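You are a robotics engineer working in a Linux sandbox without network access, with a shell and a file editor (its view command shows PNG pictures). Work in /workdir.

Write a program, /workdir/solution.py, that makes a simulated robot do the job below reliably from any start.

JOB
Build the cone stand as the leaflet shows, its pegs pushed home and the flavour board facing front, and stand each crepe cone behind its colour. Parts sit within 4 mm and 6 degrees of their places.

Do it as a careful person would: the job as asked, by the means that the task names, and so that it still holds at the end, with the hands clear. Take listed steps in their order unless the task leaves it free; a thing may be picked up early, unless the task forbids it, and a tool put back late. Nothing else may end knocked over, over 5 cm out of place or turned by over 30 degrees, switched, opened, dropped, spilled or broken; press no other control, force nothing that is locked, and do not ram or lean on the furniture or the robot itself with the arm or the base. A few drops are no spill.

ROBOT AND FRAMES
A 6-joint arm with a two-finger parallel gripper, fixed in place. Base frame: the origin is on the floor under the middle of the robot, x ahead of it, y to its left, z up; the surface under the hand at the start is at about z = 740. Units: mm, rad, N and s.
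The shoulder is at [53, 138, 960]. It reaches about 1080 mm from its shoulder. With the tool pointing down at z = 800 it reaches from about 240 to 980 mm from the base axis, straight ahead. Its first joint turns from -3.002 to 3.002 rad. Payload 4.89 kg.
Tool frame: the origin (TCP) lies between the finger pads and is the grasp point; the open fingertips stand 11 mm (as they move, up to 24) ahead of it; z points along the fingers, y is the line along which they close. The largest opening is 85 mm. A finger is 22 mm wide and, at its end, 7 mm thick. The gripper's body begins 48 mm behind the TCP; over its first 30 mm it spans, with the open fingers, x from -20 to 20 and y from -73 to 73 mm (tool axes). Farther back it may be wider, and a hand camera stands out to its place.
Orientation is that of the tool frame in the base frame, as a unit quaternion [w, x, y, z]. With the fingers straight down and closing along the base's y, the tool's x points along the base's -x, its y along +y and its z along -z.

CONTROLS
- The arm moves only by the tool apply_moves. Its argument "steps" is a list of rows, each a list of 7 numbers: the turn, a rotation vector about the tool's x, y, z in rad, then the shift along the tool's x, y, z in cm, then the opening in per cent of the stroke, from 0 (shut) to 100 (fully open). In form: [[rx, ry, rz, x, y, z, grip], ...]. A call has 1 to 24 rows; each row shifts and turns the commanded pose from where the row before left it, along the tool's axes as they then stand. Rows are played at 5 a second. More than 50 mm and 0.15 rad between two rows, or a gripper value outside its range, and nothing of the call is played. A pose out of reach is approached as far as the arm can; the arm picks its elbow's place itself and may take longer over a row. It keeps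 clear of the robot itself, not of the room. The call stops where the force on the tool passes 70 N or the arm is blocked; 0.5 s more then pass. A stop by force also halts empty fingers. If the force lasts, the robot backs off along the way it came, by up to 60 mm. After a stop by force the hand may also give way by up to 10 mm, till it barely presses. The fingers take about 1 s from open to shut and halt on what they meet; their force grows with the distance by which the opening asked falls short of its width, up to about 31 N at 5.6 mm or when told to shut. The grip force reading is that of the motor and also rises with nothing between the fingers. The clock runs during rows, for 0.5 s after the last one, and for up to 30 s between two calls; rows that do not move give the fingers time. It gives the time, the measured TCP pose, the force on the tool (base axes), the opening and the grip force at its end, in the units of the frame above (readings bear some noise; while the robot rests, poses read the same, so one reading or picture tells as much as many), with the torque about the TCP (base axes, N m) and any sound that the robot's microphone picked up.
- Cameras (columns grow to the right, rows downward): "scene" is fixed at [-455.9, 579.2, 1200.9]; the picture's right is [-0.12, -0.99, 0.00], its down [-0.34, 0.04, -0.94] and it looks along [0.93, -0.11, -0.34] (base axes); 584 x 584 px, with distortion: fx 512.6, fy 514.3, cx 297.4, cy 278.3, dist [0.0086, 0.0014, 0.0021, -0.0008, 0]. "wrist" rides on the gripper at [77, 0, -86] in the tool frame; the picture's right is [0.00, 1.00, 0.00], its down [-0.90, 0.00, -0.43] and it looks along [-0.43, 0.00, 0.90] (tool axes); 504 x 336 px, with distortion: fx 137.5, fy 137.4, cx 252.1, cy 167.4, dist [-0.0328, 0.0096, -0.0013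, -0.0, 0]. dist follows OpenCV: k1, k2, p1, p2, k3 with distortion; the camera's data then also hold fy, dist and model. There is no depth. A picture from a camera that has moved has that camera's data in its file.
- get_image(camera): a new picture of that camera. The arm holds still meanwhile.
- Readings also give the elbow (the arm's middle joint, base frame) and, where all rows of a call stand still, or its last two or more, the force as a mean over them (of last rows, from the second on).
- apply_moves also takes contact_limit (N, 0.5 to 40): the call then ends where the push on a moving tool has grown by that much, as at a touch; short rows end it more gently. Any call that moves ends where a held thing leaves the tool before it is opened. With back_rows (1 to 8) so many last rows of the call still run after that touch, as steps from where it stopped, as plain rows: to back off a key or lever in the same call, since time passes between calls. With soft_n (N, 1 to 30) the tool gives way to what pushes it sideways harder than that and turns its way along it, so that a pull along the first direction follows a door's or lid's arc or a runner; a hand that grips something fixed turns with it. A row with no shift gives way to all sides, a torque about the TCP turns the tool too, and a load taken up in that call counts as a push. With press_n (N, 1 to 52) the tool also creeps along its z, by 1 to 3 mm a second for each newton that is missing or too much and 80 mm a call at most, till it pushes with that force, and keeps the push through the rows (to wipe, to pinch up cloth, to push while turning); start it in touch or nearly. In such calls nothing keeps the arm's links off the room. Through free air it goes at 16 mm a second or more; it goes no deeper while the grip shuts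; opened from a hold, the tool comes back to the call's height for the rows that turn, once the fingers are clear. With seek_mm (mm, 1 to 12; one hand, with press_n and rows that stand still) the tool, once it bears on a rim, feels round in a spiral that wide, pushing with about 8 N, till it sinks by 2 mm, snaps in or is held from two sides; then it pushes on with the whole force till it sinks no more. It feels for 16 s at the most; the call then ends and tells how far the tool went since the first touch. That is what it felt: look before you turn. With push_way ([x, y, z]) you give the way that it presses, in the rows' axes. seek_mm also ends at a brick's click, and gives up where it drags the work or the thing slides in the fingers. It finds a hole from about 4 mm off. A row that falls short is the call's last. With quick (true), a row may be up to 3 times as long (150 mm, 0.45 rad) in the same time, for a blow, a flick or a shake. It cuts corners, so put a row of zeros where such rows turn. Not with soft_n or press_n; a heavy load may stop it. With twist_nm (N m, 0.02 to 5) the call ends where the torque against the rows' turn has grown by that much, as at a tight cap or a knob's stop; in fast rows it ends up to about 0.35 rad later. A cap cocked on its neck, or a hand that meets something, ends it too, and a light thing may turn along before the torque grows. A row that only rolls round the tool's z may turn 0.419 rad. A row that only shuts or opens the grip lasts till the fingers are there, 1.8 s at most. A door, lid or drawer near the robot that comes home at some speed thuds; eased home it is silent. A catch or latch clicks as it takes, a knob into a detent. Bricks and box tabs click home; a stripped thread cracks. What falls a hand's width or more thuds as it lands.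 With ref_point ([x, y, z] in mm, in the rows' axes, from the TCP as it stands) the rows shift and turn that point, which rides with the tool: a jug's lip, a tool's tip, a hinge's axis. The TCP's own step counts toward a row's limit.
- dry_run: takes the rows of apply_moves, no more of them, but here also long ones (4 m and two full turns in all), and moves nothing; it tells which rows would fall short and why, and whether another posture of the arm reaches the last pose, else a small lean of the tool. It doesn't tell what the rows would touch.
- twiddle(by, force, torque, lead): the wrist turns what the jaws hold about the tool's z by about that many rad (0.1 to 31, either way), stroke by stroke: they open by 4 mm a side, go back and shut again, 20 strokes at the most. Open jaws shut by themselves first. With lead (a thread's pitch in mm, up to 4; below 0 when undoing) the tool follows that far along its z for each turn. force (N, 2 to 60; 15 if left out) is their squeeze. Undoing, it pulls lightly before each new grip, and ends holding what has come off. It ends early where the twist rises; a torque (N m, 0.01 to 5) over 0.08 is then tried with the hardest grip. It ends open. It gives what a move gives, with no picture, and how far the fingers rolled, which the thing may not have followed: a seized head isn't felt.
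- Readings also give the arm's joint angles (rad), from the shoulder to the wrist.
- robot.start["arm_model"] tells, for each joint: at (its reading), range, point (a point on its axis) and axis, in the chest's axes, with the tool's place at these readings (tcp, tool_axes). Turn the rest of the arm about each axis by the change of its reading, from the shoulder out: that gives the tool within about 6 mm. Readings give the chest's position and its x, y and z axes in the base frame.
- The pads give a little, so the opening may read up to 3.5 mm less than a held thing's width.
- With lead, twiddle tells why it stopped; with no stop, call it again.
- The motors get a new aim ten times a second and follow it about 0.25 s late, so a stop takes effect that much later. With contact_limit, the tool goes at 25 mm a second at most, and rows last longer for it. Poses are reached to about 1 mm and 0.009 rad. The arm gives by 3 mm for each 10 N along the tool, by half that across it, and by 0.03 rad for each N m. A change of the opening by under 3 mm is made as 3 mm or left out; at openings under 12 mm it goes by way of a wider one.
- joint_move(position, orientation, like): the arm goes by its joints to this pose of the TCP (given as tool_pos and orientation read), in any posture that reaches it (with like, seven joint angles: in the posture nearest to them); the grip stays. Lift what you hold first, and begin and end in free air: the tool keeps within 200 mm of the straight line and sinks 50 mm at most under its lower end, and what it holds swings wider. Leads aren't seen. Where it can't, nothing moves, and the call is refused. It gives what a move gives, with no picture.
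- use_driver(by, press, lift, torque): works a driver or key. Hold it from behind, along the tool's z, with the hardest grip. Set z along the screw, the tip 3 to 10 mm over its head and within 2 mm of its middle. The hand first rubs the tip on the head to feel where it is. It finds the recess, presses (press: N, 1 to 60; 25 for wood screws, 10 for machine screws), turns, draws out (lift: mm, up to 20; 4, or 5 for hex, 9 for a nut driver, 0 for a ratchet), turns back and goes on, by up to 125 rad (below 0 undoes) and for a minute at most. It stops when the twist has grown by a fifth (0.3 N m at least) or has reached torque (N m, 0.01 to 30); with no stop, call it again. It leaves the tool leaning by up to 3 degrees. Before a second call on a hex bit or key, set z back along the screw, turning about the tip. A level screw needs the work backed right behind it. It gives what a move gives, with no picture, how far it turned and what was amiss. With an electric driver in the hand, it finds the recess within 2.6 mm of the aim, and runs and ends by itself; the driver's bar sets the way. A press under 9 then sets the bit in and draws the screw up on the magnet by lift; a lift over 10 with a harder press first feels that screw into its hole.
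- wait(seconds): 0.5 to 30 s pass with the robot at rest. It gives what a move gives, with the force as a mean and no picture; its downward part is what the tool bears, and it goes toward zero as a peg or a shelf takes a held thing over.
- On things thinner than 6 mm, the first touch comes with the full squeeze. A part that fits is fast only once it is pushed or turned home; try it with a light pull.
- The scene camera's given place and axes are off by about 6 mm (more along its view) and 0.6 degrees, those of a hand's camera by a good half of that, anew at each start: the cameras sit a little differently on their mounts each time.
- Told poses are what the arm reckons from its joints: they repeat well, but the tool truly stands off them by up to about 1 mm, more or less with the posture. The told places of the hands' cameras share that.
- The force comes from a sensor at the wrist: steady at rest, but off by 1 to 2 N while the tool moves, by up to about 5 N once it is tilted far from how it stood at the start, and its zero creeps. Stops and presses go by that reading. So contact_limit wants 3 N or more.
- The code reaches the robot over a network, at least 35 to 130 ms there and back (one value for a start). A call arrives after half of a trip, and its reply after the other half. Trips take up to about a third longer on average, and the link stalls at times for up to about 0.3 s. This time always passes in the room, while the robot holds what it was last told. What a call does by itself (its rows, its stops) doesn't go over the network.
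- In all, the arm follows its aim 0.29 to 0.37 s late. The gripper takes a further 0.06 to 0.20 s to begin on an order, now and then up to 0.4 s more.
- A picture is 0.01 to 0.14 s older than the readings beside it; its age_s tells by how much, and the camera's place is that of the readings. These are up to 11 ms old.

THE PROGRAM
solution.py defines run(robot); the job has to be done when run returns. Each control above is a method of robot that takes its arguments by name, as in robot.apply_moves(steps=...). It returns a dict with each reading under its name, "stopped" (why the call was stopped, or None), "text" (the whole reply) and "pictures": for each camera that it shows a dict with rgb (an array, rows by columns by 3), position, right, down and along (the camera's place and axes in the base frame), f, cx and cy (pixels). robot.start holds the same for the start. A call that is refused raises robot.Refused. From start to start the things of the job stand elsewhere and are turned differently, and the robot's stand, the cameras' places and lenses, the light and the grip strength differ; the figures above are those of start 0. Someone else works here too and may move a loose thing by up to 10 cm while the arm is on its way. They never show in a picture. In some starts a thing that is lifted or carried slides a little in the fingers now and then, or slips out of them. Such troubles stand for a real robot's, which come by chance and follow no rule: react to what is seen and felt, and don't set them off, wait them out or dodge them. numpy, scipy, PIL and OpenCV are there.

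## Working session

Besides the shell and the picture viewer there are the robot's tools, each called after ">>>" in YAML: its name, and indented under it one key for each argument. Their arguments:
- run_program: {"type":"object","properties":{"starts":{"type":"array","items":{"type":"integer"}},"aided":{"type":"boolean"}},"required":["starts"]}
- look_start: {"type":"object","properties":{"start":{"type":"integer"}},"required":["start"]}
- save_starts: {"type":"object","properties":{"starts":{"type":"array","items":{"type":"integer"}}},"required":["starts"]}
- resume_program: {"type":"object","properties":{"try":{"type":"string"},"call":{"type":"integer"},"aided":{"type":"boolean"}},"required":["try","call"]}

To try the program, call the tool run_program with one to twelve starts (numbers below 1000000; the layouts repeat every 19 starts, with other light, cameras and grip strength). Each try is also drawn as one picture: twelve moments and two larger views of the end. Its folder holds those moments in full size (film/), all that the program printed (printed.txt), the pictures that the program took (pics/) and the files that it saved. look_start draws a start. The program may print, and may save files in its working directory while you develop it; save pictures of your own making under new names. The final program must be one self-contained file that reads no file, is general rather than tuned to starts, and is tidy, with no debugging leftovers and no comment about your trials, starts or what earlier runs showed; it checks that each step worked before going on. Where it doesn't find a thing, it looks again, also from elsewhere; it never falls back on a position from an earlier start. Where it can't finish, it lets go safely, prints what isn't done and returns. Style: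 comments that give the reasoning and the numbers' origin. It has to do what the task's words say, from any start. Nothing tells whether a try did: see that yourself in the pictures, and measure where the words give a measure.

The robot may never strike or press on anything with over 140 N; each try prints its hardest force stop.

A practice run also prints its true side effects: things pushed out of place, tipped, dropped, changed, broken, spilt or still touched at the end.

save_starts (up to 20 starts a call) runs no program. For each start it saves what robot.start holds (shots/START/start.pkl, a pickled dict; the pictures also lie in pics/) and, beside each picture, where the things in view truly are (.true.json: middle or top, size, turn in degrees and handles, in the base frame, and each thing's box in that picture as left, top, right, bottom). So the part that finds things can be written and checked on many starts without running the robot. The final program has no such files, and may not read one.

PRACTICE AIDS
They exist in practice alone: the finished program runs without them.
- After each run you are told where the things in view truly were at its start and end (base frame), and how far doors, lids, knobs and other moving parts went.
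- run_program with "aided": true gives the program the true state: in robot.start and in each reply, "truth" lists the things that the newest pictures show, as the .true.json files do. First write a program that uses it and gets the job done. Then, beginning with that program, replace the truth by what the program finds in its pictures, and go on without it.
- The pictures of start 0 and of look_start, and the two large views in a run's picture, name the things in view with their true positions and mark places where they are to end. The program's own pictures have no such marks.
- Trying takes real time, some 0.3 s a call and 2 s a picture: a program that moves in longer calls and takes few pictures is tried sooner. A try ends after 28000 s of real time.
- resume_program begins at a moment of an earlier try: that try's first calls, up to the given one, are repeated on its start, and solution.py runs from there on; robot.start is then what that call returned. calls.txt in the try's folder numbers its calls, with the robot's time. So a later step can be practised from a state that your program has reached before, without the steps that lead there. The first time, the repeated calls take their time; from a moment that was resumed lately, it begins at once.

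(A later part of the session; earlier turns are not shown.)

```bash
cd /workdir && cat src/a_geometry.py
```

```text
"""Builds the cone stand in the leaflet's order and fills it with the crepe cones.

Every part is found by its colours in the hand camera and then measured by fitting the edges
of its shape. Each part is measured again just before it is gripped, in the fingers, and
after it is let go. All places of the stand are reckoned from the plinth, whose board groove
marks the front. Units: mm, rad, N. Poses are 4 x 4 matrices.
"""
import itertools

import cv2
import numpy as np
from scipy.ndimage import gaussian_filter1d
from scipy.optimize import linear_sum_assignment
from scipy.spatial import KDTree
from scipy.spatial.distance import cdist
from scipy.spatial.transform import Rotation

X, Y, UP = np.eye(3)


class Trouble(Exception):
    """A step has gone wrong in a way that calls for another attempt, or for stopping."""


class Dropped(Trouble):
    """The part has slipped out of the fingers."""


# ------------------------------------------------------------------------------------ poses

def pose(place=(0, 0, 0), turn=(0, 0, 0)):
    """The pose with this origin and this rotation vector."""
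    m = np.eye(4)
    m[:3, :3] = Rotation.from_rotvec(np.array(turn, float)).as_matrix()
    m[:3, 3] = place
    return m


def level(place, yaw=0.):
    return pose(place, (0, 0, yaw))


def inv(m):
    return np.linalg.inv(m)


def put(m, points):
    return np.asarray(points, float) @ m[:3, :3].T + m[:3, 3]


def shifted(m, by):
    """The pose moved along the base's axes."""
    return pose(by) @ m


def turn_of(m):
    return Rotation.from_matrix(m[:3, :3]).as_rotvec()


def yaw_of(m):
    return np.arctan2(m[1, 0], m[0, 0])


def lean_of(m):
    return np.arccos(np.clip(m[2, 2], -1, 1))


def wrap(angle):
    return (angle + np.pi) % (2 * np.pi) - np.pi


def heading(yaw):
    return np.array([np.cos(yaw), np.sin(yaw), 0.])


def norm(v, axis=None):
    return np.linalg.norm(v, axis=axis)


def turned(m, count):
    """The pose, turned about its own z in so many even steps."""
    return [m @ level(0, 2 * np.pi * i / count) for i in range(count)]


def blend(poses):
    """The mean of poses that lie close together."""
    return pose(np.mean([m[:3, 3] for m in poses], 0),
                Rotation.from_matrix([m[:3, :3] for m in poses]).mean().as_rotvec())


# ----------------------------------------------------------------------------------- shapes

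def oblong(x, y, length, width, cut=0.):
    """The outline of a rectangle round (x, y), with its corners cut off if asked."""
    a, b = length / 2, width / 2
    if cut:
        half = [(a - cut, -b), (a, cut - b), (a, b - cut), (a - cut, b)]
    else:
        half = [(a, -b), (a, b)]
    return np.vstack([half, -np.array(half)]) + (x, y)


def circle(x, y, radius, n=24):
    t = np.arange(n) * 2 * np.pi / n
    return np.c_[x + radius * np.cos(t), y + radius * np.sin(t)]


def spread(length, step):
    """Fractions along an edge, about a step apart and clear of its rounded ends."""
    n = max(1, int((length - 2) / step))
    return .5 + (np.arange(n) - (n - 1) / 2) * step / length


# Stands an outline drawn in (y, z) upright, with its thickness along x.
UPRIGHT = np.array([[0., 0, 1, 0], [1, 0, 0, 0], [0, 1, 0, 0], [0, 0, 0, 1]])


class Prism:
    """An outline with holes, drawn out from one height to another."""
    CELLS = 4  # per mm, in the raster that tells what is solid

    def __init__(self, loops, low, high, frame=np.eye(4), top_only=False):
        self.loops = [np.array(loop, float) for loop in loops]
        self.frame, self.top_only = frame, top_only
        self.low = np.r_[self.loops[0].min(0), low]
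        self.high = np.r_[self.loops[0].max(0), high]
        size = np.ceil((self.high - self.low)[:2] * self.CELLS).astype(int) + 2
        self.raster = np.zeros(size[::-1], np.uint8)
        for i, loop in enumerate(self.loops):
            corners = np.round((loop - self.low[:2]) * self.CELLS).astype(np.int32)
            cv2.fillPoly(self.raster, [corners], int(i == 0))

    def hides(self, points, eye):
        """Which of the points lie behind the prism as seen from the eye."""
        back = inv(self.frame)
        start = put(back, points)
        ray = put(back, eye) - start
        ray[abs(ray) < 1e-9] = 1e-9
        t0, t1 = (self.low - start) / ray, (self.high - start) / ray
        enter = np.maximum(np.minimum(t0, t1).max(1), 0)
        leave = np.minimum(np.maximum(t0, t1).min(1), 1)
        hit = enter < leave
        t = enter[hit, None] + (leave - enter)[hit, None] * np.linspace(.01, .99, 24)
        at = start[hit, None, :2] + t[..., None] * ray[hit, None, :2] - self.low[:2]
        cell = np.round(at * self.CELLS).astype(int)
        hit[hit] = self.raster[cell[..., 1], cell[..., 0]].any(1)
        return hit

    def edges(self, step):
        """Points on the edges, each with the edge's direction and a way out of the solid."""
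        rows = []
        low, high = self.low[2], self.high[2]
        for k, loop in enumerate(self.loops):
            side = np.roll(loop, -1, 0) - loop
            length = norm(side, 1)
            along = side / length[:, None]
            sense = np.sign(np.sum(loop[:, 0] * side[:, 1] - loop[:, 1] * side[:, 0]))
            out = (-sense if k else sense) * np.c_[along[:, 1], -along[:, 0]]
            for i, corner in enumerate(loop):
                for z, up in ((high, 1),) if self.top_only else ((high, 1), (low, -1)):
                    if length[i] > 2.5:
                        rows += [[*(corner + f * side[i]), z, *along[i], 0, *out[i], up]
                                 for f in spread(length[i], step)]
                # Short edges get their points closer, as they alone fix a plate seen edge-on.
                if k == 0 and not self.top_only and out[i] @ out[i - 1] < .8:
                    rows += [[*corner, low + f * (high - low), 0, 0, 1, *(out[i] + out[i - 1]), 0]
                             for f in spread(high - low, min(step, (high - low) / 12))]
        rows = np.array(rows).reshape(-1, 3, 3) @ self.frame[:3, :3].T
        rows[:, 0] += self.frame[:3, 3]
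        return rows

    def face(self):
        """Points 4 mm apart on the upper end face."""
        cells = np.argwhere(self.raster[::4 * self.CELLS, ::4 * self.CELLS])[:, ::-1]
        return put(self.frame, np.c_[4 * cells + self.low[:2], np.full(len(cells), self.high[2])])


class Shape:
    """A part made of prisms. Its origin is the middle of its underside."""
    rough = 1.

    def __init__(self, *prisms, step=3.):
        self.prisms = prisms
        if step:
            self.rows = np.vstack([p.edges(step) for p in prisms])
            self.skin = np.vstack([self.rows[:, 0]] + [p.face() for p in prisms])
            self.middle = (self.skin.min(0) + self.skin.max(0)) / 2

    def edges(self, eye):
        return self.rows

    def hides(self, points, eye):
        return np.any([p.hides(points, eye) for p in self.prisms], 0)


class ConeShape:
    """A crepe cone, with its origin at its tip. Its outline depends on where the eye is."""
    RIM, SLEEVE, TOP = 129., 104., 139.
    rough = 2.  # its rim waves by 2 mm, so edges are matched twice as loosely

    def __init__(self):
        self.skin = np.vstack([self.ring(z, 36, 0)[:, 0] for z in np.arange(self.RIM, 0, -8)]
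                              + [np.c_[circle(0, 0, r), np.full(24, z)]
                                 for r, z in ((19, self.RIM + 6), (8, self.TOP))])
        self.middle = self.TOP / 2 * UP

    def radius(self, z):
        return np.interp(z, [0, self.SLEEVE, self.RIM], [2, 23.8, 25.2])

    def ring(self, z, n, up):
        out = np.c_[circle(0, 0, 1, n), np.zeros(n)]
        return np.stack([out * self.radius(z) + z * UP, np.cross(UP, out), out + up * UP], 1)

    def edges(self, eye):
        rows = [self.ring(self.RIM, 48, 1), self.ring(self.SLEEVE, 36, 0)]
        slope = .21
        z = np.arange(4, self.RIM - 4, 3.)
        # The line of sight grazes the flank where the flank's normal is square to it.
        grazing = (self.radius(0) + slope * eye[2]) / max(norm(eye[:2]), 1e-6)
        if abs(grazing) < .9:
            for side in (-1, 1):
                out = heading(np.arctan2(eye[1], eye[0]) + side * np.arccos(grazing))
                at = self.radius(z)[:, None] * out + z[:, None] * UP
                rows.append(np.stack(np.broadcast_arrays(at, UP + slope * out, 2 * out), 1))
        return np.vstack(rows)

    def hides(self, points, eye):
        ray = eye - points
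        ray /= norm(ray, 1)[:, None]
        nearest = -(points[:, :2] * ray[:, :2]).sum(1) / ((ray[:, :2] ** 2).sum(1) + 1e-9)
        at_rim = (self.RIM - 1 - points[:, 2]) / np.where(abs(ray[:, 2]) < 1e-6, 1e-6, ray[:, 2])
        t = np.c_[at_rim, nearest[:, None] + np.linspace(-30, 30, 13)].clip(1, None)
        at = points[:, None] + t[..., None] * ray[:, None]
        inside = (at[..., 2] > 0) & (at[..., 2] < self.RIM)
        return (inside & (norm(at[..., :2], 2) < self.radius(at[..., 2]) - .3)).any(1)


# The kit's measures, from close pictures of its parts. In the plinth's frame x runs to the
# right and y to the back, as seen from the stand's front.
PLINTH_TOP = 26.
GROOVE_DEPTH = 18.
CHEEK_X, CHEEK_Y, BOARD_Y = 112., 10., -76.
TENON_Y, TENON_HEIGHT = 37., 30.
SHOULDERS = (92., 132.)  # front and back, over the cheek's foot
SHELF_THICK = 12.
HOLE_PITCH = 68.
PEG_HEAD = (2.5, 18.5)  # its span along the peg's x; the shank points to -x
BOARD_HEIGHT = 58.


def cheek_outline():
    """The stepped outline of a cheek and the two peg holes in its tenons."""
    outline, holes = [(-70, 0), (70, 0)], []
    for y, z in ((TENON_Y, SHOULDERS[1]), (-TENON_Y, SHOULDERS[0])):
        top = z + TENON_HEIGHT
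        outline += [(69.7 if y > 0 else 0, z), (y + 12.9, z), (y + 12.9, top - 3.2),
                    (y + 9.7, top), (y - 9.7, top), (y - 12.9, top - 3.2), (y - 12.9, z),
                    (0 if y > 0 else -69.7, z)]
        holes.append(oblong(y, z + 16.7, 11.5, 11.2))
    return [outline] + holes


PLINTH = Shape(Prism([oblong(0, 0, 280, 180), oblong(0, BOARD_Y, 180.9, 8.6)]
                     + [oblong(x, CHEEK_Y, 9.1, 139.9) for x in (-CHEEK_X, CHEEK_X)],
                     0, PLINTH_TOP, top_only=True), step=4.)
CHEEK = Shape(Prism(cheek_outline(), -4.3, 4.3, UPRIGHT), step=5.)
SHELF = Shape(Prism([oblong(0, 0, 290, 55.9, 3)]
                    + [oblong(x, 0, 10.2, 27.4) for x in (-CHEEK_X, CHEEK_X)]
                    + [circle(x, 0, 18.2) for x in (-HOLE_PITCH, 0, HOLE_PITCH)],
                    0, SHELF_THICK))
PEG = Shape(Prism([oblong(10.5, 0, 15.4, 15.2)], 0, 15.9),
            Prism([[(2.8, -4.9), (2.8, 4.9), (-13.5, 4.9), (-18, 2.6), (-18, -2.6), (-13.5, -4.9)]],
                  0, 7.2), step=1.5)
BOARD = Shape(Prism([oblong(0, 0, 180, 8)], 0, BOARD_HEIGHT))
CONE = ConeShape()
RACK = Shape(Prism([oblong(0, 0, 96, 160)], 0, 20))
HOLDER = Shape(Prism([oblong(0, 0, 120, 40)], 0, 20))
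TRAY = Shape(Prism([oblong(0, 0, 230, 150)], 0, 70))
LEAFLET = Shape(Prism([oblong(0, 150, 420, 300)], -2, 0, pose(turn=(1.06, 0, 0))), step=8.)


def lying(shape, about=X, angle=0.):
    """The pose of a part that is turned so, and rests on z = 0 with its middle over the origin."""
    at = pose(turn=angle * about)
    return shifted(at, (*-put(at, shape.middle)[:2], -put(at, shape.skin)[:, 2].min()))


QUARTER = np.pi / 2
RESTS = {  # the ways in which each kind of part stays on a table
    "cheek": [lying(CHEEK, Y, a) for a in (QUARTER, -QUARTER)],
    "shelf": [lying(SHELF)],
    "peg": [lying(PEG), lying(PEG, Y, QUARTER)]
    + [lying(PEG, X, a) for a in (QUARTER, -QUARTER, np.pi)],
    "board": [lying(BOARD)] + [lying(BOARD, about, a) for about in (X, Y)
                               for a in (QUARTER, -QUARTER)] + [lying(BOARD, X, np.pi)],
    "cone": [lying(CONE, Y, QUARTER - .2)]}


def tip_reach(opening):
    """How far the fingertips stand ahead of the TCP: they swing on links of 57.5 mm, which
    gives the stated 11 mm when open and 24 mm when shut."""
    return np.sqrt(57.5 ** 2 - (opening / 2 - 5.7) ** 2) - 33


def hand_shape(opening):
    """The gripper in the tool's frame, grown by about 2 mm, to mask it in pictures."""
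    half, tip = opening / 2, tip_reach(opening)
    prisms = [Prism([[(-45, -150), (45, -150), (45, -80), (22, -52), (-22, -52), (-45, -80)]],
                    -23, 23, UPRIGHT)]
    for side in (-1, 1):
        pad = [(half + 1, tip + 2), (half + 16, tip + 2), (half + 16, tip - 40),
               (half + 1, tip - 40)]
        links = [(half - 1, tip - 36), (half + 35, tip - 43), (75, -90), (0, -90), (3, -75)]
        prisms += [Prism([np.array(pad) * (side, 1)], -13, 13, UPRIGHT),
                   Prism([np.array(links) * (side, 1)], -21, 21, UPRIGHT)]
    return Shape(*prisms, step=None)


def hand_boxes(width, opening):
    """The room that the hand takes up between two openings, as boxes in the tool's frame that
    are mirrored in y: x from, x to, y from, y to, z from, z to."""
    inner, half, tip = width / 2, opening / 2, tip_reach(width)
    return np.array([(-11, 11, inner, half + 8, tip - 6, tip),  # fingertip
                     (-11.5, 11.5, inner, half + 14, tip - 38, tip - 6),  # finger
                     (-18, 18, half, half + 32, tip - 55, tip - 38),  # its links
                     (-18, 18, 0, min(half + 45, 73), tip - 70, tip - 55),
                     (-20, 20, 0, 73, -103, tip - 70),
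                     (-40, 40, 0, 40, -250, -103),  # body
                     (-58, -20, 0, 20, -122, -80),  # box on its back
                     (40, 104, 0, 16, -130, -84)])  # camera


def box_gaps(boxes, tool, points, floor):
    """How far each of the hand's boxes is from the points and from the floor's height."""
    low, high = boxes[:, ::2], boxes[:, 1::2]
    at = put(inv(tool), points)
    at = at[at[:, 2] < 35]
    at[:, 1] = abs(at[:, 1])
    beyond = np.maximum(low - at[:, None], at[:, None] - high)
    gaps = (norm(beyond.clip(0), 2) + beyond.max(2).clip(None, 0)).min(0, initial=99)
    rise = np.array([tool[2, 0], -abs(tool[2, 1]), tool[2, 2]])
    return np.minimum(gaps, tool[2, 3] + np.minimum(low * rise, high * rise).sum(1) - floor)


def hand_points(opening):
    """Points all through the hand, its corners among them, in the tool's frame."""
    half = np.array([point for box in hand_boxes(opening, opening) for point in itertools.product(
        *np.linspace(box[::2], box[1::2], 3).T)])
    return np.vstack([half, half * (1, -1, 1)])


class Thing:
    """A part with the pose at which it was last seen, and how deep it stands in a holder."""

    def __init__(self, name, shape, at, sunk=0.):
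        self.name, self.shape, self.at, self.sunk = name, shape, at, sunk
        self.known = True  # false while its pose is only a guess
        self.colour = None  # of a cone; of the board, its three colours from left to right
        self.step = None  # of the leaflet, once it is built in

    @property
    def place(self):
        return self.at[:3, 3]

    @property
    def middle(self):
        return put(self.at, self.shape.middle)

    @property
    def skin(self):
        return put(self.at, self.shape.skin)

    def copy(self, at=None):
        return Thing(self.name, self.shape, self.at if at is None else at, self.sunk)

    def alike(self, at=None):
        """The poses in which it looks and serves the same as in this one."""
        at = self.at if at is None else at
        return turned(at, {"shelf": 2, "cone": 24}.get(self.name, 1))

    def offset(self, at):
        """How far it is shifted and turned from a pose."""
        shift = self.middle - put(at, self.shape.middle)
        if self.name == "cone":
            return shift, lean_of(inv(at) @ self.at)
        return shift, min(norm(turn_of(inv(at) @ m)) for m in self.alike())
```

```bash
cd /workdir && cat src/b_vision.py
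```

```text
# --------------------------------------------------------------------------------- pictures

def tool_pose(reading):
    w, x, y, z = reading["orientation"]
    return pose(reading["tool_pos"], Rotation.from_quat([x, y, z, w]).as_rotvec())


class Mount:
    """Where the hand camera sits on the tool: as told, and the error of that."""

    def __init__(self):
        self.samples = []
        self.told = np.eye(4)
        self.error = np.eye(4)
        self.green = (-.3, -.3, 4.5)  # the table's colour, till a picture has shown it

    def learn(self, tool, camera):
        # The tool's orientation is read to three decimals only, so several are averaged.
        if len(self.samples) < 12:
            self.samples.append(inv(tool) @ camera)
            self.told = blend(self.samples)


class View:
    """One picture of the hand camera with all that is needed to project into it."""
    hands = {}

    def __init__(self, picture, reading, mount):
        self.rgb = np.asarray(picture["rgb"], np.float32)
        self.mount = mount
        axes = np.array([picture["right"], picture["down"], picture["along"]], float).T
        self.told = pose(picture["position"], Rotation.from_matrix(axes).as_rotvec())
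        mount.learn(tool_pose(reading), self.told)
        self.focus = np.array([picture["f"], picture.get("fy", picture["f"])])
        # The told centre counts from the picture's corner, indices from a pixel's middle.
        self.centre = np.array([picture["cx"], picture["cy"]]) - .5
        self.dist = np.array(picture.get("dist", np.zeros(5)), float)
        opening = int(round(np.clip(reading["width"], 0, 85)))
        if opening not in View.hands:
            View.hands[opening] = hand_shape(opening)
        self.hand = View.hands[opening]
        self.layers = None

    @property
    def camera(self):
        return self.told @ self.mount.error

    @property
    def tool(self):
        return self.told @ inv(self.mount.told)

    @property
    def eye(self):
        return self.camera[:3, 3]

    def pixels(self, points, camera=None):
        """Projects base-frame points; those behind or far beside the lens land outside."""
        local = put(inv(self.camera if camera is None else camera), points)
        depth = np.maximum(local[..., 2], 1e-3)
        x, y = (local[..., 0] / depth).clip(-4, 4), (local[..., 1] / depth).clip(-4, 4)
        k1, k2, p1, p2, k3 = self.dist
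        r2 = x * x + y * y
        gain = 1 + r2 * (k1 + r2 * (k2 + r2 * k3))
        bent = np.stack([x * gain + 2 * p1 * x * y + p2 * (r2 + 2 * x * x),
                         y * gain + p1 * (r2 + 2 * y * y) + 2 * p2 * x * y], -1)
        return np.where(local[..., 2:] > 10, bent * self.focus + self.centre, -99.)

    def shows(self, points, things=(), margin=6):
        """Which points are in the picture and hidden neither by the hand nor by the things."""
        uv = self.pixels(points)
        size = np.array(self.rgb.shape[1::-1])
        seen = ((uv > margin) & (uv < size - margin)).all(1)
        for shape, at in [(self.hand, self.tool)] + [(t.shape, t.at) for t in things]:
            if seen.any():
                back = inv(at)
                seen[seen] = ~shape.hides(put(back, points[seen]), put(back, self.eye))
        return seen

    def colours(self):
        """Maps of how well each pixel fits each material, and of where the hand is not.

        Colours are log ratios taken against the green table in the same picture, which
        cancels the exposure and the colour cast."""
        if self.layers is None:
            log = np.log(cv2.GaussianBlur(self.rgb, (0, 0), .6) + 4)
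            red, blue, light = log[..., 0] - log[..., 1], log[..., 2] - log[..., 1], log[..., 1]
            table = (red < -.08) & (blue < -.1) & (light > np.percentile(light, 90) - 1.2)
            if table.sum() > 1500:
                self.mount.green = [np.median(c[table]) for c in (red, blue, light)]
            red, blue, light = (c - g for c, g in zip((red, blue, light), self.mount.green))

            def over(value, low, high):
                return np.clip((value - low) / (high - low), 0, 1)

            # Where the red channel is at its limit, lit wood looks paler than it is.
            glare = over(log[..., 0], np.log(235), np.log(255))
            wood = (over(red + .15 * glare, .22, .34) * over(red, .9, .7)
                    * over(blue - .07 * glare, .03, -.05))
            self.layers = {
                "free": self.unhidden(),
                "green": (over(red + .15 * glare, .24, .14) * over(blue, .25, .15)
                          * over(light, -1.6, -1.1)),
                "wood": wood * over(light, -1.5, -1),
                "pale": wood * over(light, -.15, .15),
                "walnut": (over(red, .28, .37) * over(blue, -.16, -.06) * over(light, .25, .05)
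                           * over(light, -1.3, -.9)),
                "white": (over(red, .08, .16) * over(red, .42, .34) * over(blue, -.06, .04)
                          * over(blue, .4, .3) * over(light, -.1, .3)),
                "blue": over(blue - red, .25, .5) * over(blue, .15, .35),
                "tint": np.dstack([red, blue, light])}
        return self.layers

    def rays(self):
        """The lines of sight of every fourth pixel, in the base frame."""
        rows, columns = self.rgb.shape[:2]
        grid = np.stack(np.meshgrid(np.arange(1.5, columns, 4), np.arange(1.5, rows, 4)), -1)
        flat = (grid - self.centre) / self.focus
        r2 = (flat ** 2).sum(2, keepdims=True)
        flat /= 1 + r2 * (self.dist[0] + r2 * self.dist[1])
        return np.dstack([flat, np.ones_like(r2)]) @ self.camera[:3, :3].T

    def widened(self, coarse):
        """A mask over the rays, shrunk by one of them and brought to the picture's size."""
        return cv2.resize(cv2.erode(coarse.astype(np.float32), np.ones((3, 3))),
                          self.rgb.shape[1::-1])

    def unhidden(self):
        far = put(inv(self.tool), self.eye + 300 * self.rays())
        hidden = self.hand.hides(far.reshape(-1, 3), put(inv(self.tool), self.eye))
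        return self.widened(~hidden.reshape(far.shape[:2]))

    def sample(self, layer, points):
        uv = self.pixels(points).astype(np.float32)
        if uv.ndim == 2:
            return self.sample(layer, np.asarray(points)[None])[0]
        return cv2.remap(self.colours()[layer], uv[..., 0], uv[..., 1], cv2.INTER_LINEAR)

    def edges_near(self, points, directions, reach):
        """For points on a shape's edges: the picture's best edge within reach (pixels) of
        each, the normal along which it was sought, and how much it can be trusted."""
        uv = self.pixels(points)
        along = self.pixels(points + .5 * directions) - uv
        along /= norm(along, 1)[:, None] + 1e-9
        normal = np.c_[-along[:, 1], along[:, 0]]
        steps = np.arange(-reach - 2, reach + 2.01, .25)
        strip = (uv[:, None, None] + steps[:, None, None] * normal[:, None, None]
                 + np.array([-1., 0, 1])[:, None] * along[:, None, None])
        strip = strip.reshape(len(uv), -1, 2).astype(np.float32)
        profile = cv2.remap(self.rgb, strip[..., 0], strip[..., 1], cv2.INTER_CUBIC)
        profile = profile.reshape(len(uv), len(steps), 3, 3).mean(2)
        slope = 4 * norm(gaussian_filter1d(profile, 1.8, axis=1, order=1), 2)
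        peak = np.zeros_like(slope)
        peak[:, 1:-1] = (slope[:, 1:-1] >= slope[:, :-2]) & (slope[:, 1:-1] > slope[:, 2:])
        # Near edges are preferred, lest a strong neighbour take the place of a weak one.
        merit = (peak * (abs(steps) <= reach) * np.minimum(slope, 45)
                 * np.exp(-.5 * (steps / (.6 * reach)) ** 2))
        i, k = np.arange(len(uv)), merit.argmax(1).clip(1, len(steps) - 2)
        left, mid, right = slope[i, k - 1], slope[i, k], slope[i, k + 1]
        between = (.5 * (left - right) / np.minimum(left - 2 * mid + right, -1e-6)).clip(-1, 1)
        # The grain makes slopes of about 4 grey levels a pixel.
        trust = np.where(merit.max(1) > 0, ((mid - 4) / 18).clip(0, 1), 0)
        return uv + (steps[k] + .25 * between)[:, None] * normal, normal, trust


# ---------------------------------------------------------------------------- fitting edges

# How far each kind of fit may move a pose: mm along, then rad about, the thing's own axes.
ON_TABLE, ANY_WAY = (8, 8, 0, 0, 0, .15), (6, 6, 6, .1, .1, .1)
COARSE = (5, 4, 3, 2, 1.5, 1.5)  # pixels within which edges are sought, round by round


def match(view, thing, others, reach):
    """The thing's visible edge points in its own frame, and what the picture shows there."""
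    rows = thing.shape.edges(put(inv(thing.at), view.eye))
    rows = rows[rows[:, 0, 2] >= thing.sunk - .01]
    seen = view.shows(put(thing.at, rows[:, 0] + .45 * rows[:, 2]),
                      [thing] + [t for t in others if t is not thing])
    rows = rows[seen]
    if not len(rows):
        return None
    found = view.edges_near(put(thing.at, rows[:, 0]), rows[:, 1] @ thing.at[:3, :3].T,
                            max(reach, 1.5 * thing.shape.rough))
    return (rows[:, 0], *found)


def solve(misses, trust, start, leeway, reach):
    """One robust Gauss-Newton step for misses(x), held toward x = 0 by the leeway."""
    leeway = np.asarray(leeway, float)
    free = np.flatnonzero(leeway)
    miss = misses(start)
    slopes = np.stack([(misses(start + 1e-4 * np.eye(len(start))[i]) - miss) / 1e-4
                       for i in free], 1)
    pull = leeway[free] ** -2
    step = np.zeros(len(free))
    for _ in range(8):
        weight = trust / (1 + ((miss + slopes @ step) / (.25 * reach)) ** 2)
        step = np.linalg.solve(slopes.T @ (slopes * weight[:, None]) + np.diag(pull),
                               -slopes.T @ (weight * miss) - pull * start[free])
    result = start.copy()
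    result[free] += step
    return result


def agreement(group, views, others=()):
    """The share of the things' visible edge points that have an edge within 0.7 pixel."""
    hits = []
    for view, thing in itertools.product(views, group):
        found = match(view, thing, [*group, *others], 1.5)
        if found:
            points, uv, normal, trust = found
            miss = ((view.pixels(put(thing.at, points)) - uv) * normal).sum(1)
            hits.append((abs(miss) < .7 * thing.shape.rough) & (trust > .15))
    return float(np.concatenate(hits).mean()) if sum(map(len, hits)) > 15 else 0.


def fit(group, views, others=(), leeway=ON_TABLE, reaches=COARSE, frame=None):
    """Moves a group of things as one till their edges lie on the pictures', and returns the
    agreement. The leeway counts along the frame's axes, by default the first thing's."""
    frame = group[0].at if frame is None else frame
    seats = [inv(frame) @ thing.at for thing in group]
    x = np.zeros(6)
    for reach in reaches:
        found = [(view, seat, match(view, thing, [*group, *others], reach))
                 for view in views for thing, seat in zip(group, seats)]
        found = [(view, put(seat, f[0]), *f[1:]) for view, seat, f in found if f]
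        if not found:
            return 0.

        def misses(x):
            at = frame @ pose(x[:3], x[3:])
            return np.concatenate([((view.pixels(put(at, points)) - uv) * normal).sum(1)
                                   for view, points, uv, normal, _ in found])

        x = solve(misses, np.concatenate([f[4] for f in found]), x, leeway,
                  reach * group[0].shape.rough)
        for thing, seat in zip(group, seats):
            thing.at = frame @ pose(x[:3], x[3:]) @ seat
    return agreement(group, views, others)


def calibrate(mount, views, things, others):
    """Finds the camera's true mount and the table's height from flat things that were seen
    with the hand turned and tilted in several ways. Returns the change of that height."""
    error, starts = mount.error, [t.at for t in things]
    # The mount is told to about 4 mm and 0.007 rad, the table's height to a few mm.
    leeway = [5] * 3 + [.01] * 3 + [3] + [10, 10, .1] * len(things)

    def unpack(x):
        return (error @ pose(x[:3], x[3:6]),
                [at @ level((dx, dy, x[6]), turn)
                 for at, (dx, dy, turn) in zip(starts, x[7:].reshape(-1, 3))])

    x = np.zeros(len(leeway))
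    for reach in (7, 7, 6, 5, 4, 3, 2, 1.5, 1.5):
        found = [(view, i, match(view, thing, others, reach))
                 for view in views for i, thing in enumerate(things)]
        found = [(view, i, *f) for view, i, f in found if f]

        def misses(x):
            trial, ats = unpack(x)
            return np.concatenate([
                ((view.pixels(put(ats[i], points), view.told @ trial) - uv) * normal).sum(1)
                for view, i, points, uv, normal, _ in found])

        x = solve(misses, np.concatenate([f[5] for f in found]), x, leeway, reach)
        mount.error, ats = unpack(x)
        for thing, at in zip(things, ats):
            thing.at = at
    return x[6]


# ------------------------------------------------------------------------ finding by colour

def patch(length, width, x=0., y=0.):
    return [oblong(x, y, length, width)]


def border(length, width, gap, depth, x=0., y=0.):
    return [oblong(x, y, length + 2 * (gap + depth), width + 2 * (gap + depth)),
            oblong(x, y, length + 2 * gap, width + 2 * gap)]


def ring(inner, outer):
    return [circle(0, 0, outer), circle(0, 0, inner)]


def cheek_signs():
    signs = [(z, "wood", .5, patch(6, 130)) for z in (40, 75)]
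    for z, y, length in ((SHOULDERS[0], -60, 18), (SHOULDERS[0], -12, 20), (122, -TENON_Y, 20),
                         (SHOULDERS[1], 12, 20), (SHOULDERS[1], 60, 18), (162, TENON_Y, 20)):
        signs += [(z, "pale", .25, patch(6, length, 0, y)),
                  (z, "pale", -.25, [oblong(0, y, 26, length), oblong(0, y, 14, length)])]
    return signs


class Kind:
    """How a kind of part is known from above. Each sign is a height over the part's foot, a
    material, a weight and the area in which that material is wanted (or, below 0, not)."""

    def __init__(self, name, shape, foot, sunk, cell, turns, symmetry, apart, least, signs):
        self.name, self.shape, self.foot, self.sunk, self.cell = name, shape, foot, sunk, cell
        self.yaws = np.arange(turns) * 2 * np.pi / symmetry / turns
        self.apart, self.least, self.signs = apart, least, signs
        self.radius = max(norm(s[3][0], 1).max() for s in signs)


SHELF_HOLES = [circle(x, 0, 17) for x in (-HOLE_PITCH, 0, HOLE_PITCH)]
KINDS = {kind.name: kind for kind in (
    Kind("plinth", PLINTH, 0, 0, 4, 60, 2, 150, .4,
         [(PLINTH_TOP, "walnut", 1, patch(276, 176)),
          (PLINTH_TOP, "walnut", -.7, border(280, 180, 4, 14))]),
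    Kind("shelf", SHELF, 0, 0, 3, 90, 2, 50, .5,
         [(SHELF_THICK, "pale", 1, patch(286, 52) + SHELF_HOLES),
          (SHELF_THICK, "pale", -.6, border(290, 56, 2, 10))]
         + [(SHELF_THICK, "pale", -.2, [circle(x, 0, 13)]) for x in (-HOLE_PITCH, 0, HOLE_PITCH)]),
    Kind("cheek", CHEEK, 4, 17, 2, 120, 1, 30, 1., cheek_signs()),
    Kind("board", BOARD, 4, 17, 2, 90, 2, 100, .35,
         [(BOARD_HEIGHT, "white", 1, patch(176, 6)),
          (BOARD_HEIGHT, "white", -.6, patch(176, 14, 0, 18)),
          (BOARD_HEIGHT, "white", -.6, patch(176, 14, 0, -18)),
          (BOARD_HEIGHT, "white", -.3, border(180, 8, 3, 12)),
          (25, "green", -1, patch(170, 5))]),
    Kind("peg", PEG, 0, 0, 1.5, 36, 1, 30, .7,
         [(15, "blue", .5, patch(14, 14, 10.5)), (7, "blue", .5, patch(17, 7, -8)),
          (10, "green", .5, border(37, 16, 10, 8)), (10, "white", -1, border(37, 16, 10, 8)),
          (7, "blue", -.6, [oblong(-11, 0, 20, 22), oblong(-9.5, 0, 17, 12)]),
          (10, "blue", -1, border(37, 16, 8, 12))]),
    Kind("leaflet", LEAFLET, 0, 0, 8, 60, 1, 200, .3,
         [(z, "green", -.5, patch(410, 20, 0, z * .56)) for z in (20, 70)]
         + [(z, "white", .5, patch(410, 20, 0, z * .56)) for z in (20, 70, 150)]
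         + [(20, "green", .3, patch(24, 24, x, 11)) for x in (-228, 228)]
         + [(0, "white", -.6, patch(410, 16, 0, -14))]),
    Kind("cone", CONE, 4.5, 70, 2, 1, 1, 45, .9,
         [(CONE.TOP - 6, "white", .7, [circle(0, 0, 8)]), (CONE.RIM, "wood", 1, ring(21, 25)),
          (CONE.RIM, "white", -.7, ring(20, 25)), (CONE.RIM, "wood", -.3, ring(29, 35)),
          (CONE.RIM - 30, "green", -1, [circle(0, 0, 18)])]))}


def find(kind, views, floor, centre, radius, count, yaws=None):
    """The best-looking places for a kind of part that stands on the height floor, within a
    square round centre: a list of (score, thing), the best first."""
    cell = kind.cell
    half = int((radius + kind.radius) / cell) + 1
    axis = np.arange(-half, half + 1) * cell
    grid = np.stack(np.meshgrid(centre[0] + axis, centre[1] + axis, [0.]), -1)[:, :, 0]
    n = cv2.getOptimalDFTSize(len(axis))
    size = int(kind.radius / cell) + 2
    layers = {}
    for z, material in {sign[:2] for sign in kind.signs}:
        points = grid + (floor + kind.foot + z) * UP
        total, weights = 0., 1e-3
        for view in views:
            # Steep views count most: in them things hide each other least.
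            ray = view.eye - points
            weight = view.sample("free", points) * (ray[..., 2] / norm(ray, 2)).clip(0) ** 6
            total, weights = total + weight * view.sample(material, points), weights + weight
        layers[z, material] = np.fft.rfft2((total / weights).astype(np.float32), (n, n))
    best = np.full((n, n), -9, np.float32)
    best_yaw = np.zeros((n, n), np.float32)
    for yaw in kind.yaws if yaws is None else yaws:
        masks = {key: np.zeros((2 * size + 1,) * 2, np.float32) for key in layers}
        for z, material, weight, loops in kind.signs:
            mask = np.zeros((2 * size + 1,) * 2, np.uint8)
            # The mask is drawn mirrored, as a product of spectra is a convolution.
            corners = [(size - loop @ level(0, yaw)[:2, :2].T / cell) * 16 for loop in loops]
            cv2.fillPoly(mask, [c.round().astype(np.int32) for c in corners], 255, cv2.LINE_AA, 4)
            masks[z, material] += weight * mask.astype(np.float32) / mask.sum()
        spectrum = sum(layers[key] * np.fft.rfft2(masks[key], (n, n)) for key in layers)
        score = np.roll(np.fft.irfft2(spectrum, (n, n)), (-size, -size), (0, 1))
        best_yaw[score > best] = yaw
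        best = np.maximum(best, score)
    best = best[:len(axis), :len(axis)]
    best[abs(grid[..., :2] - centre[:2]).max(2) > radius] = -9
    found = []
    while len(found) < count and best.max() > kind.least:
        i = np.unravel_index(best.argmax(), best.shape)
        at = level(grid[i] + (floor + kind.foot) * UP, float(best_yaw[i]))
        found.append((float(best[i]), Thing(kind.name, kind.shape, at, kind.sunk)))
        best[norm(grid - grid[i], 2) < kind.apart] = -9
    return found


# --------------------------------------------------------------------- finding fallen parts

class Ground:
    """A map of the table that tells where nothing stands but parts of the job."""
    CELL, HALF = 5., 300

    def __init__(self, views, height, parts):
        self.height = height
        axis = (np.arange(2 * self.HALF) - self.HALF + .5) * self.CELL
        self.grid = np.stack(np.meshgrid(axis, axis, [height], indexing="ij"), -1)[:, :, 0]
        green = np.max([v.sample("green", self.grid) * v.sample("free", self.grid)
                        for v in views], 0)
        self.bare = cv2.morphologyEx(np.uint8(green > .5) | self.covered(parts, 5),
                                     cv2.MORPH_OPEN, np.ones((3, 3)))

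    def cells(self, points):
        cells = (points[..., :2] / self.CELL + self.HALF).clip(0, 2 * self.HALF - 1).astype(int)
        return cells[..., 0], cells[..., 1]

    def covered(self, things, margin):
        mask = np.zeros(self.grid.shape[:2], np.uint8)
        for thing in things:
            cv2.fillConvexPoly(mask, cv2.convexHull(np.int32(self.cells(thing.skin)).T[:, ::-1]
                                                    .copy()), 1)
        return cv2.dilate(mask, np.ones((margin, margin)))

    def room(self, things):
        """For each cell, its distance from the table's edge and from all that stands on it."""
        free = self.bare * (1 - self.covered(things, 1))
        return self.CELL * cv2.distanceTransform(free, cv2.DIST_L2, 5)


MATERIALS = {"plinth": "walnut", "cheek": "wood", "shelf": "wood", "peg": "blue",
             "rack": "wood", "holder": "wood", "tray": "white"}


def novelty(view, name, things, ground):
    """For each pixel, how likely a part of this kind lies along its ray: 1 where the bare table
    should be seen and isn't, 0 where it is seen, and a half where nothing can be told."""
    layers, rays = view.colours(), view.rays()
    reach = (view.eye[2] - ground.height) / (-rays[..., 2:]).clip(.05)
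    likely = .5 + .5 * view.widened(ground.bare[ground.cells(view.eye + reach * rays)])
    for thing in sorted(things, key=lambda t: t.middle[2]):
        uv = view.pixels(thing.skin)
        uv = uv[uv[:, 0] != -99]
        if len(uv):
            mask = cv2.fillConvexPoly(np.zeros(likely.shape, np.uint8),
                                      cv2.convexHull(np.int32(uv.round())), 1)
            mask = cv2.dilate(mask, np.ones((3, 3))) > 0
            # On a known thing, only a colour other than its own is news.
            own = layers[MATERIALS[thing.name]][mask] if thing.name in MATERIALS else 1
            likely[mask] = .9 - .4 * own
    fits = .5 + .5 * layers[MATERIALS[name]] if name in MATERIALS else 1
    likely = (1 - layers["green"]) * (.5 + (likely - .5) * (2 * fits - 1))
    return np.float32(.5 + (likely - .5) * layers["free"])


def seek(thing, views, things, ground, centre, radius):
    """Poses of any kind in which the part fills space that all views show to be taken by
    something new: a list of (score, pose), the best first. Guesses that start from each way
    of lying, and from tumbled poses, are improved by random steps that get ever smaller."""
    shape, random = thing.shape, np.random.default_rng(0)
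    size = np.ptp(shape.skin, axis=0).max()
    cell = radius / 70
    axis = np.arange(-radius, radius, cell)
    heights = ground.height + np.arange(0, min(centre[2] - ground.height + radius, 240), cell)
    grid = np.stack(np.meshgrid(centre[0] + axis, centre[1] + axis, heights, indexing="ij"), -1)
    seen = []
    for view in views:
        uv = np.float32(view.pixels(grid.reshape(len(axis), -1, 3)))
        seen.append(cv2.remap(novelty(view, thing.name, things, ground), uv[..., 0], uv[..., 1],
                              cv2.INTER_LINEAR, borderValue=.5).reshape(grid.shape[:3]))
    # Views that tell nothing about a cell are left out of its mean.
    weights = abs(np.array(seen) - .5) + .05
    taken = np.pad(((weights * seen).sum(0) / weights.sum(0) + np.min(seen, 0).clip(0, .5) * 2
                    * np.mean(seen, 0)) / 2, 1)
    corner = grid[0, 0, 0] - cell
    points = shape.skin[random.choice(len(shape.skin), 150)] - shape.middle

    def score(turns, places):
        at = np.einsum("...ij,nj->...ni", turns, points) + places[..., None, :]
        index = np.round((at - corner) / cell).clip(0, np.array(taken.shape) - 1).astype(int)
        return taken[index[..., 0], index[..., 1], index[..., 2]].mean(-1)

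    rests = [level(0, yaw) @ rest for rest in RESTS[thing.name] + [np.eye(4)]
             for yaw in np.arange(8) * np.pi / 4]
    turns = np.array([m[:3, :3] for m in rests] + list(Rotation.random(32, random).as_matrix()))
    odds = np.exp(16 * taken[1:-1, 1:-1, 1:-1].astype(float)).ravel()
    places = grid.reshape(-1, 3)[random.choice(len(odds), (len(turns), 150), p=odds / odds.sum())]
    each = np.arange(len(turns))
    places = places[each, score(turns[:, None], places).argmax(1)]
    for stride in np.geomspace(.25, .015, 40):
        steps = stride * random.normal(size=(len(turns), 30, 6)) * (np.arange(30) > 0)[:, None]
        steps *= random.random(steps.shape) < .5
        tried = (Rotation.from_rotvec(steps[..., :3].reshape(-1, 3)).as_matrix()
                 .reshape(len(turns), -1, 3, 3) @ turns[:, None],
                 places[:, None] + steps[..., 3:] * size / 2)
        scores = score(*tried)
        turns, places = (t[each, scores.argmax(1)] for t in tried)
    found = []
    for i in np.argsort(-scores.max(1)):
        at = pose(places[i], Rotation.from_matrix(turns[i]).as_rotvec()) @ pose(-shape.middle)
        offsets = [thing.copy(at).offset(other) for _, other in found]
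        if all(norm(shift) > size / 10 or turn > .3 for shift, turn in offsets):
            found.append((float(scores[i].max()), at))
    return found
```

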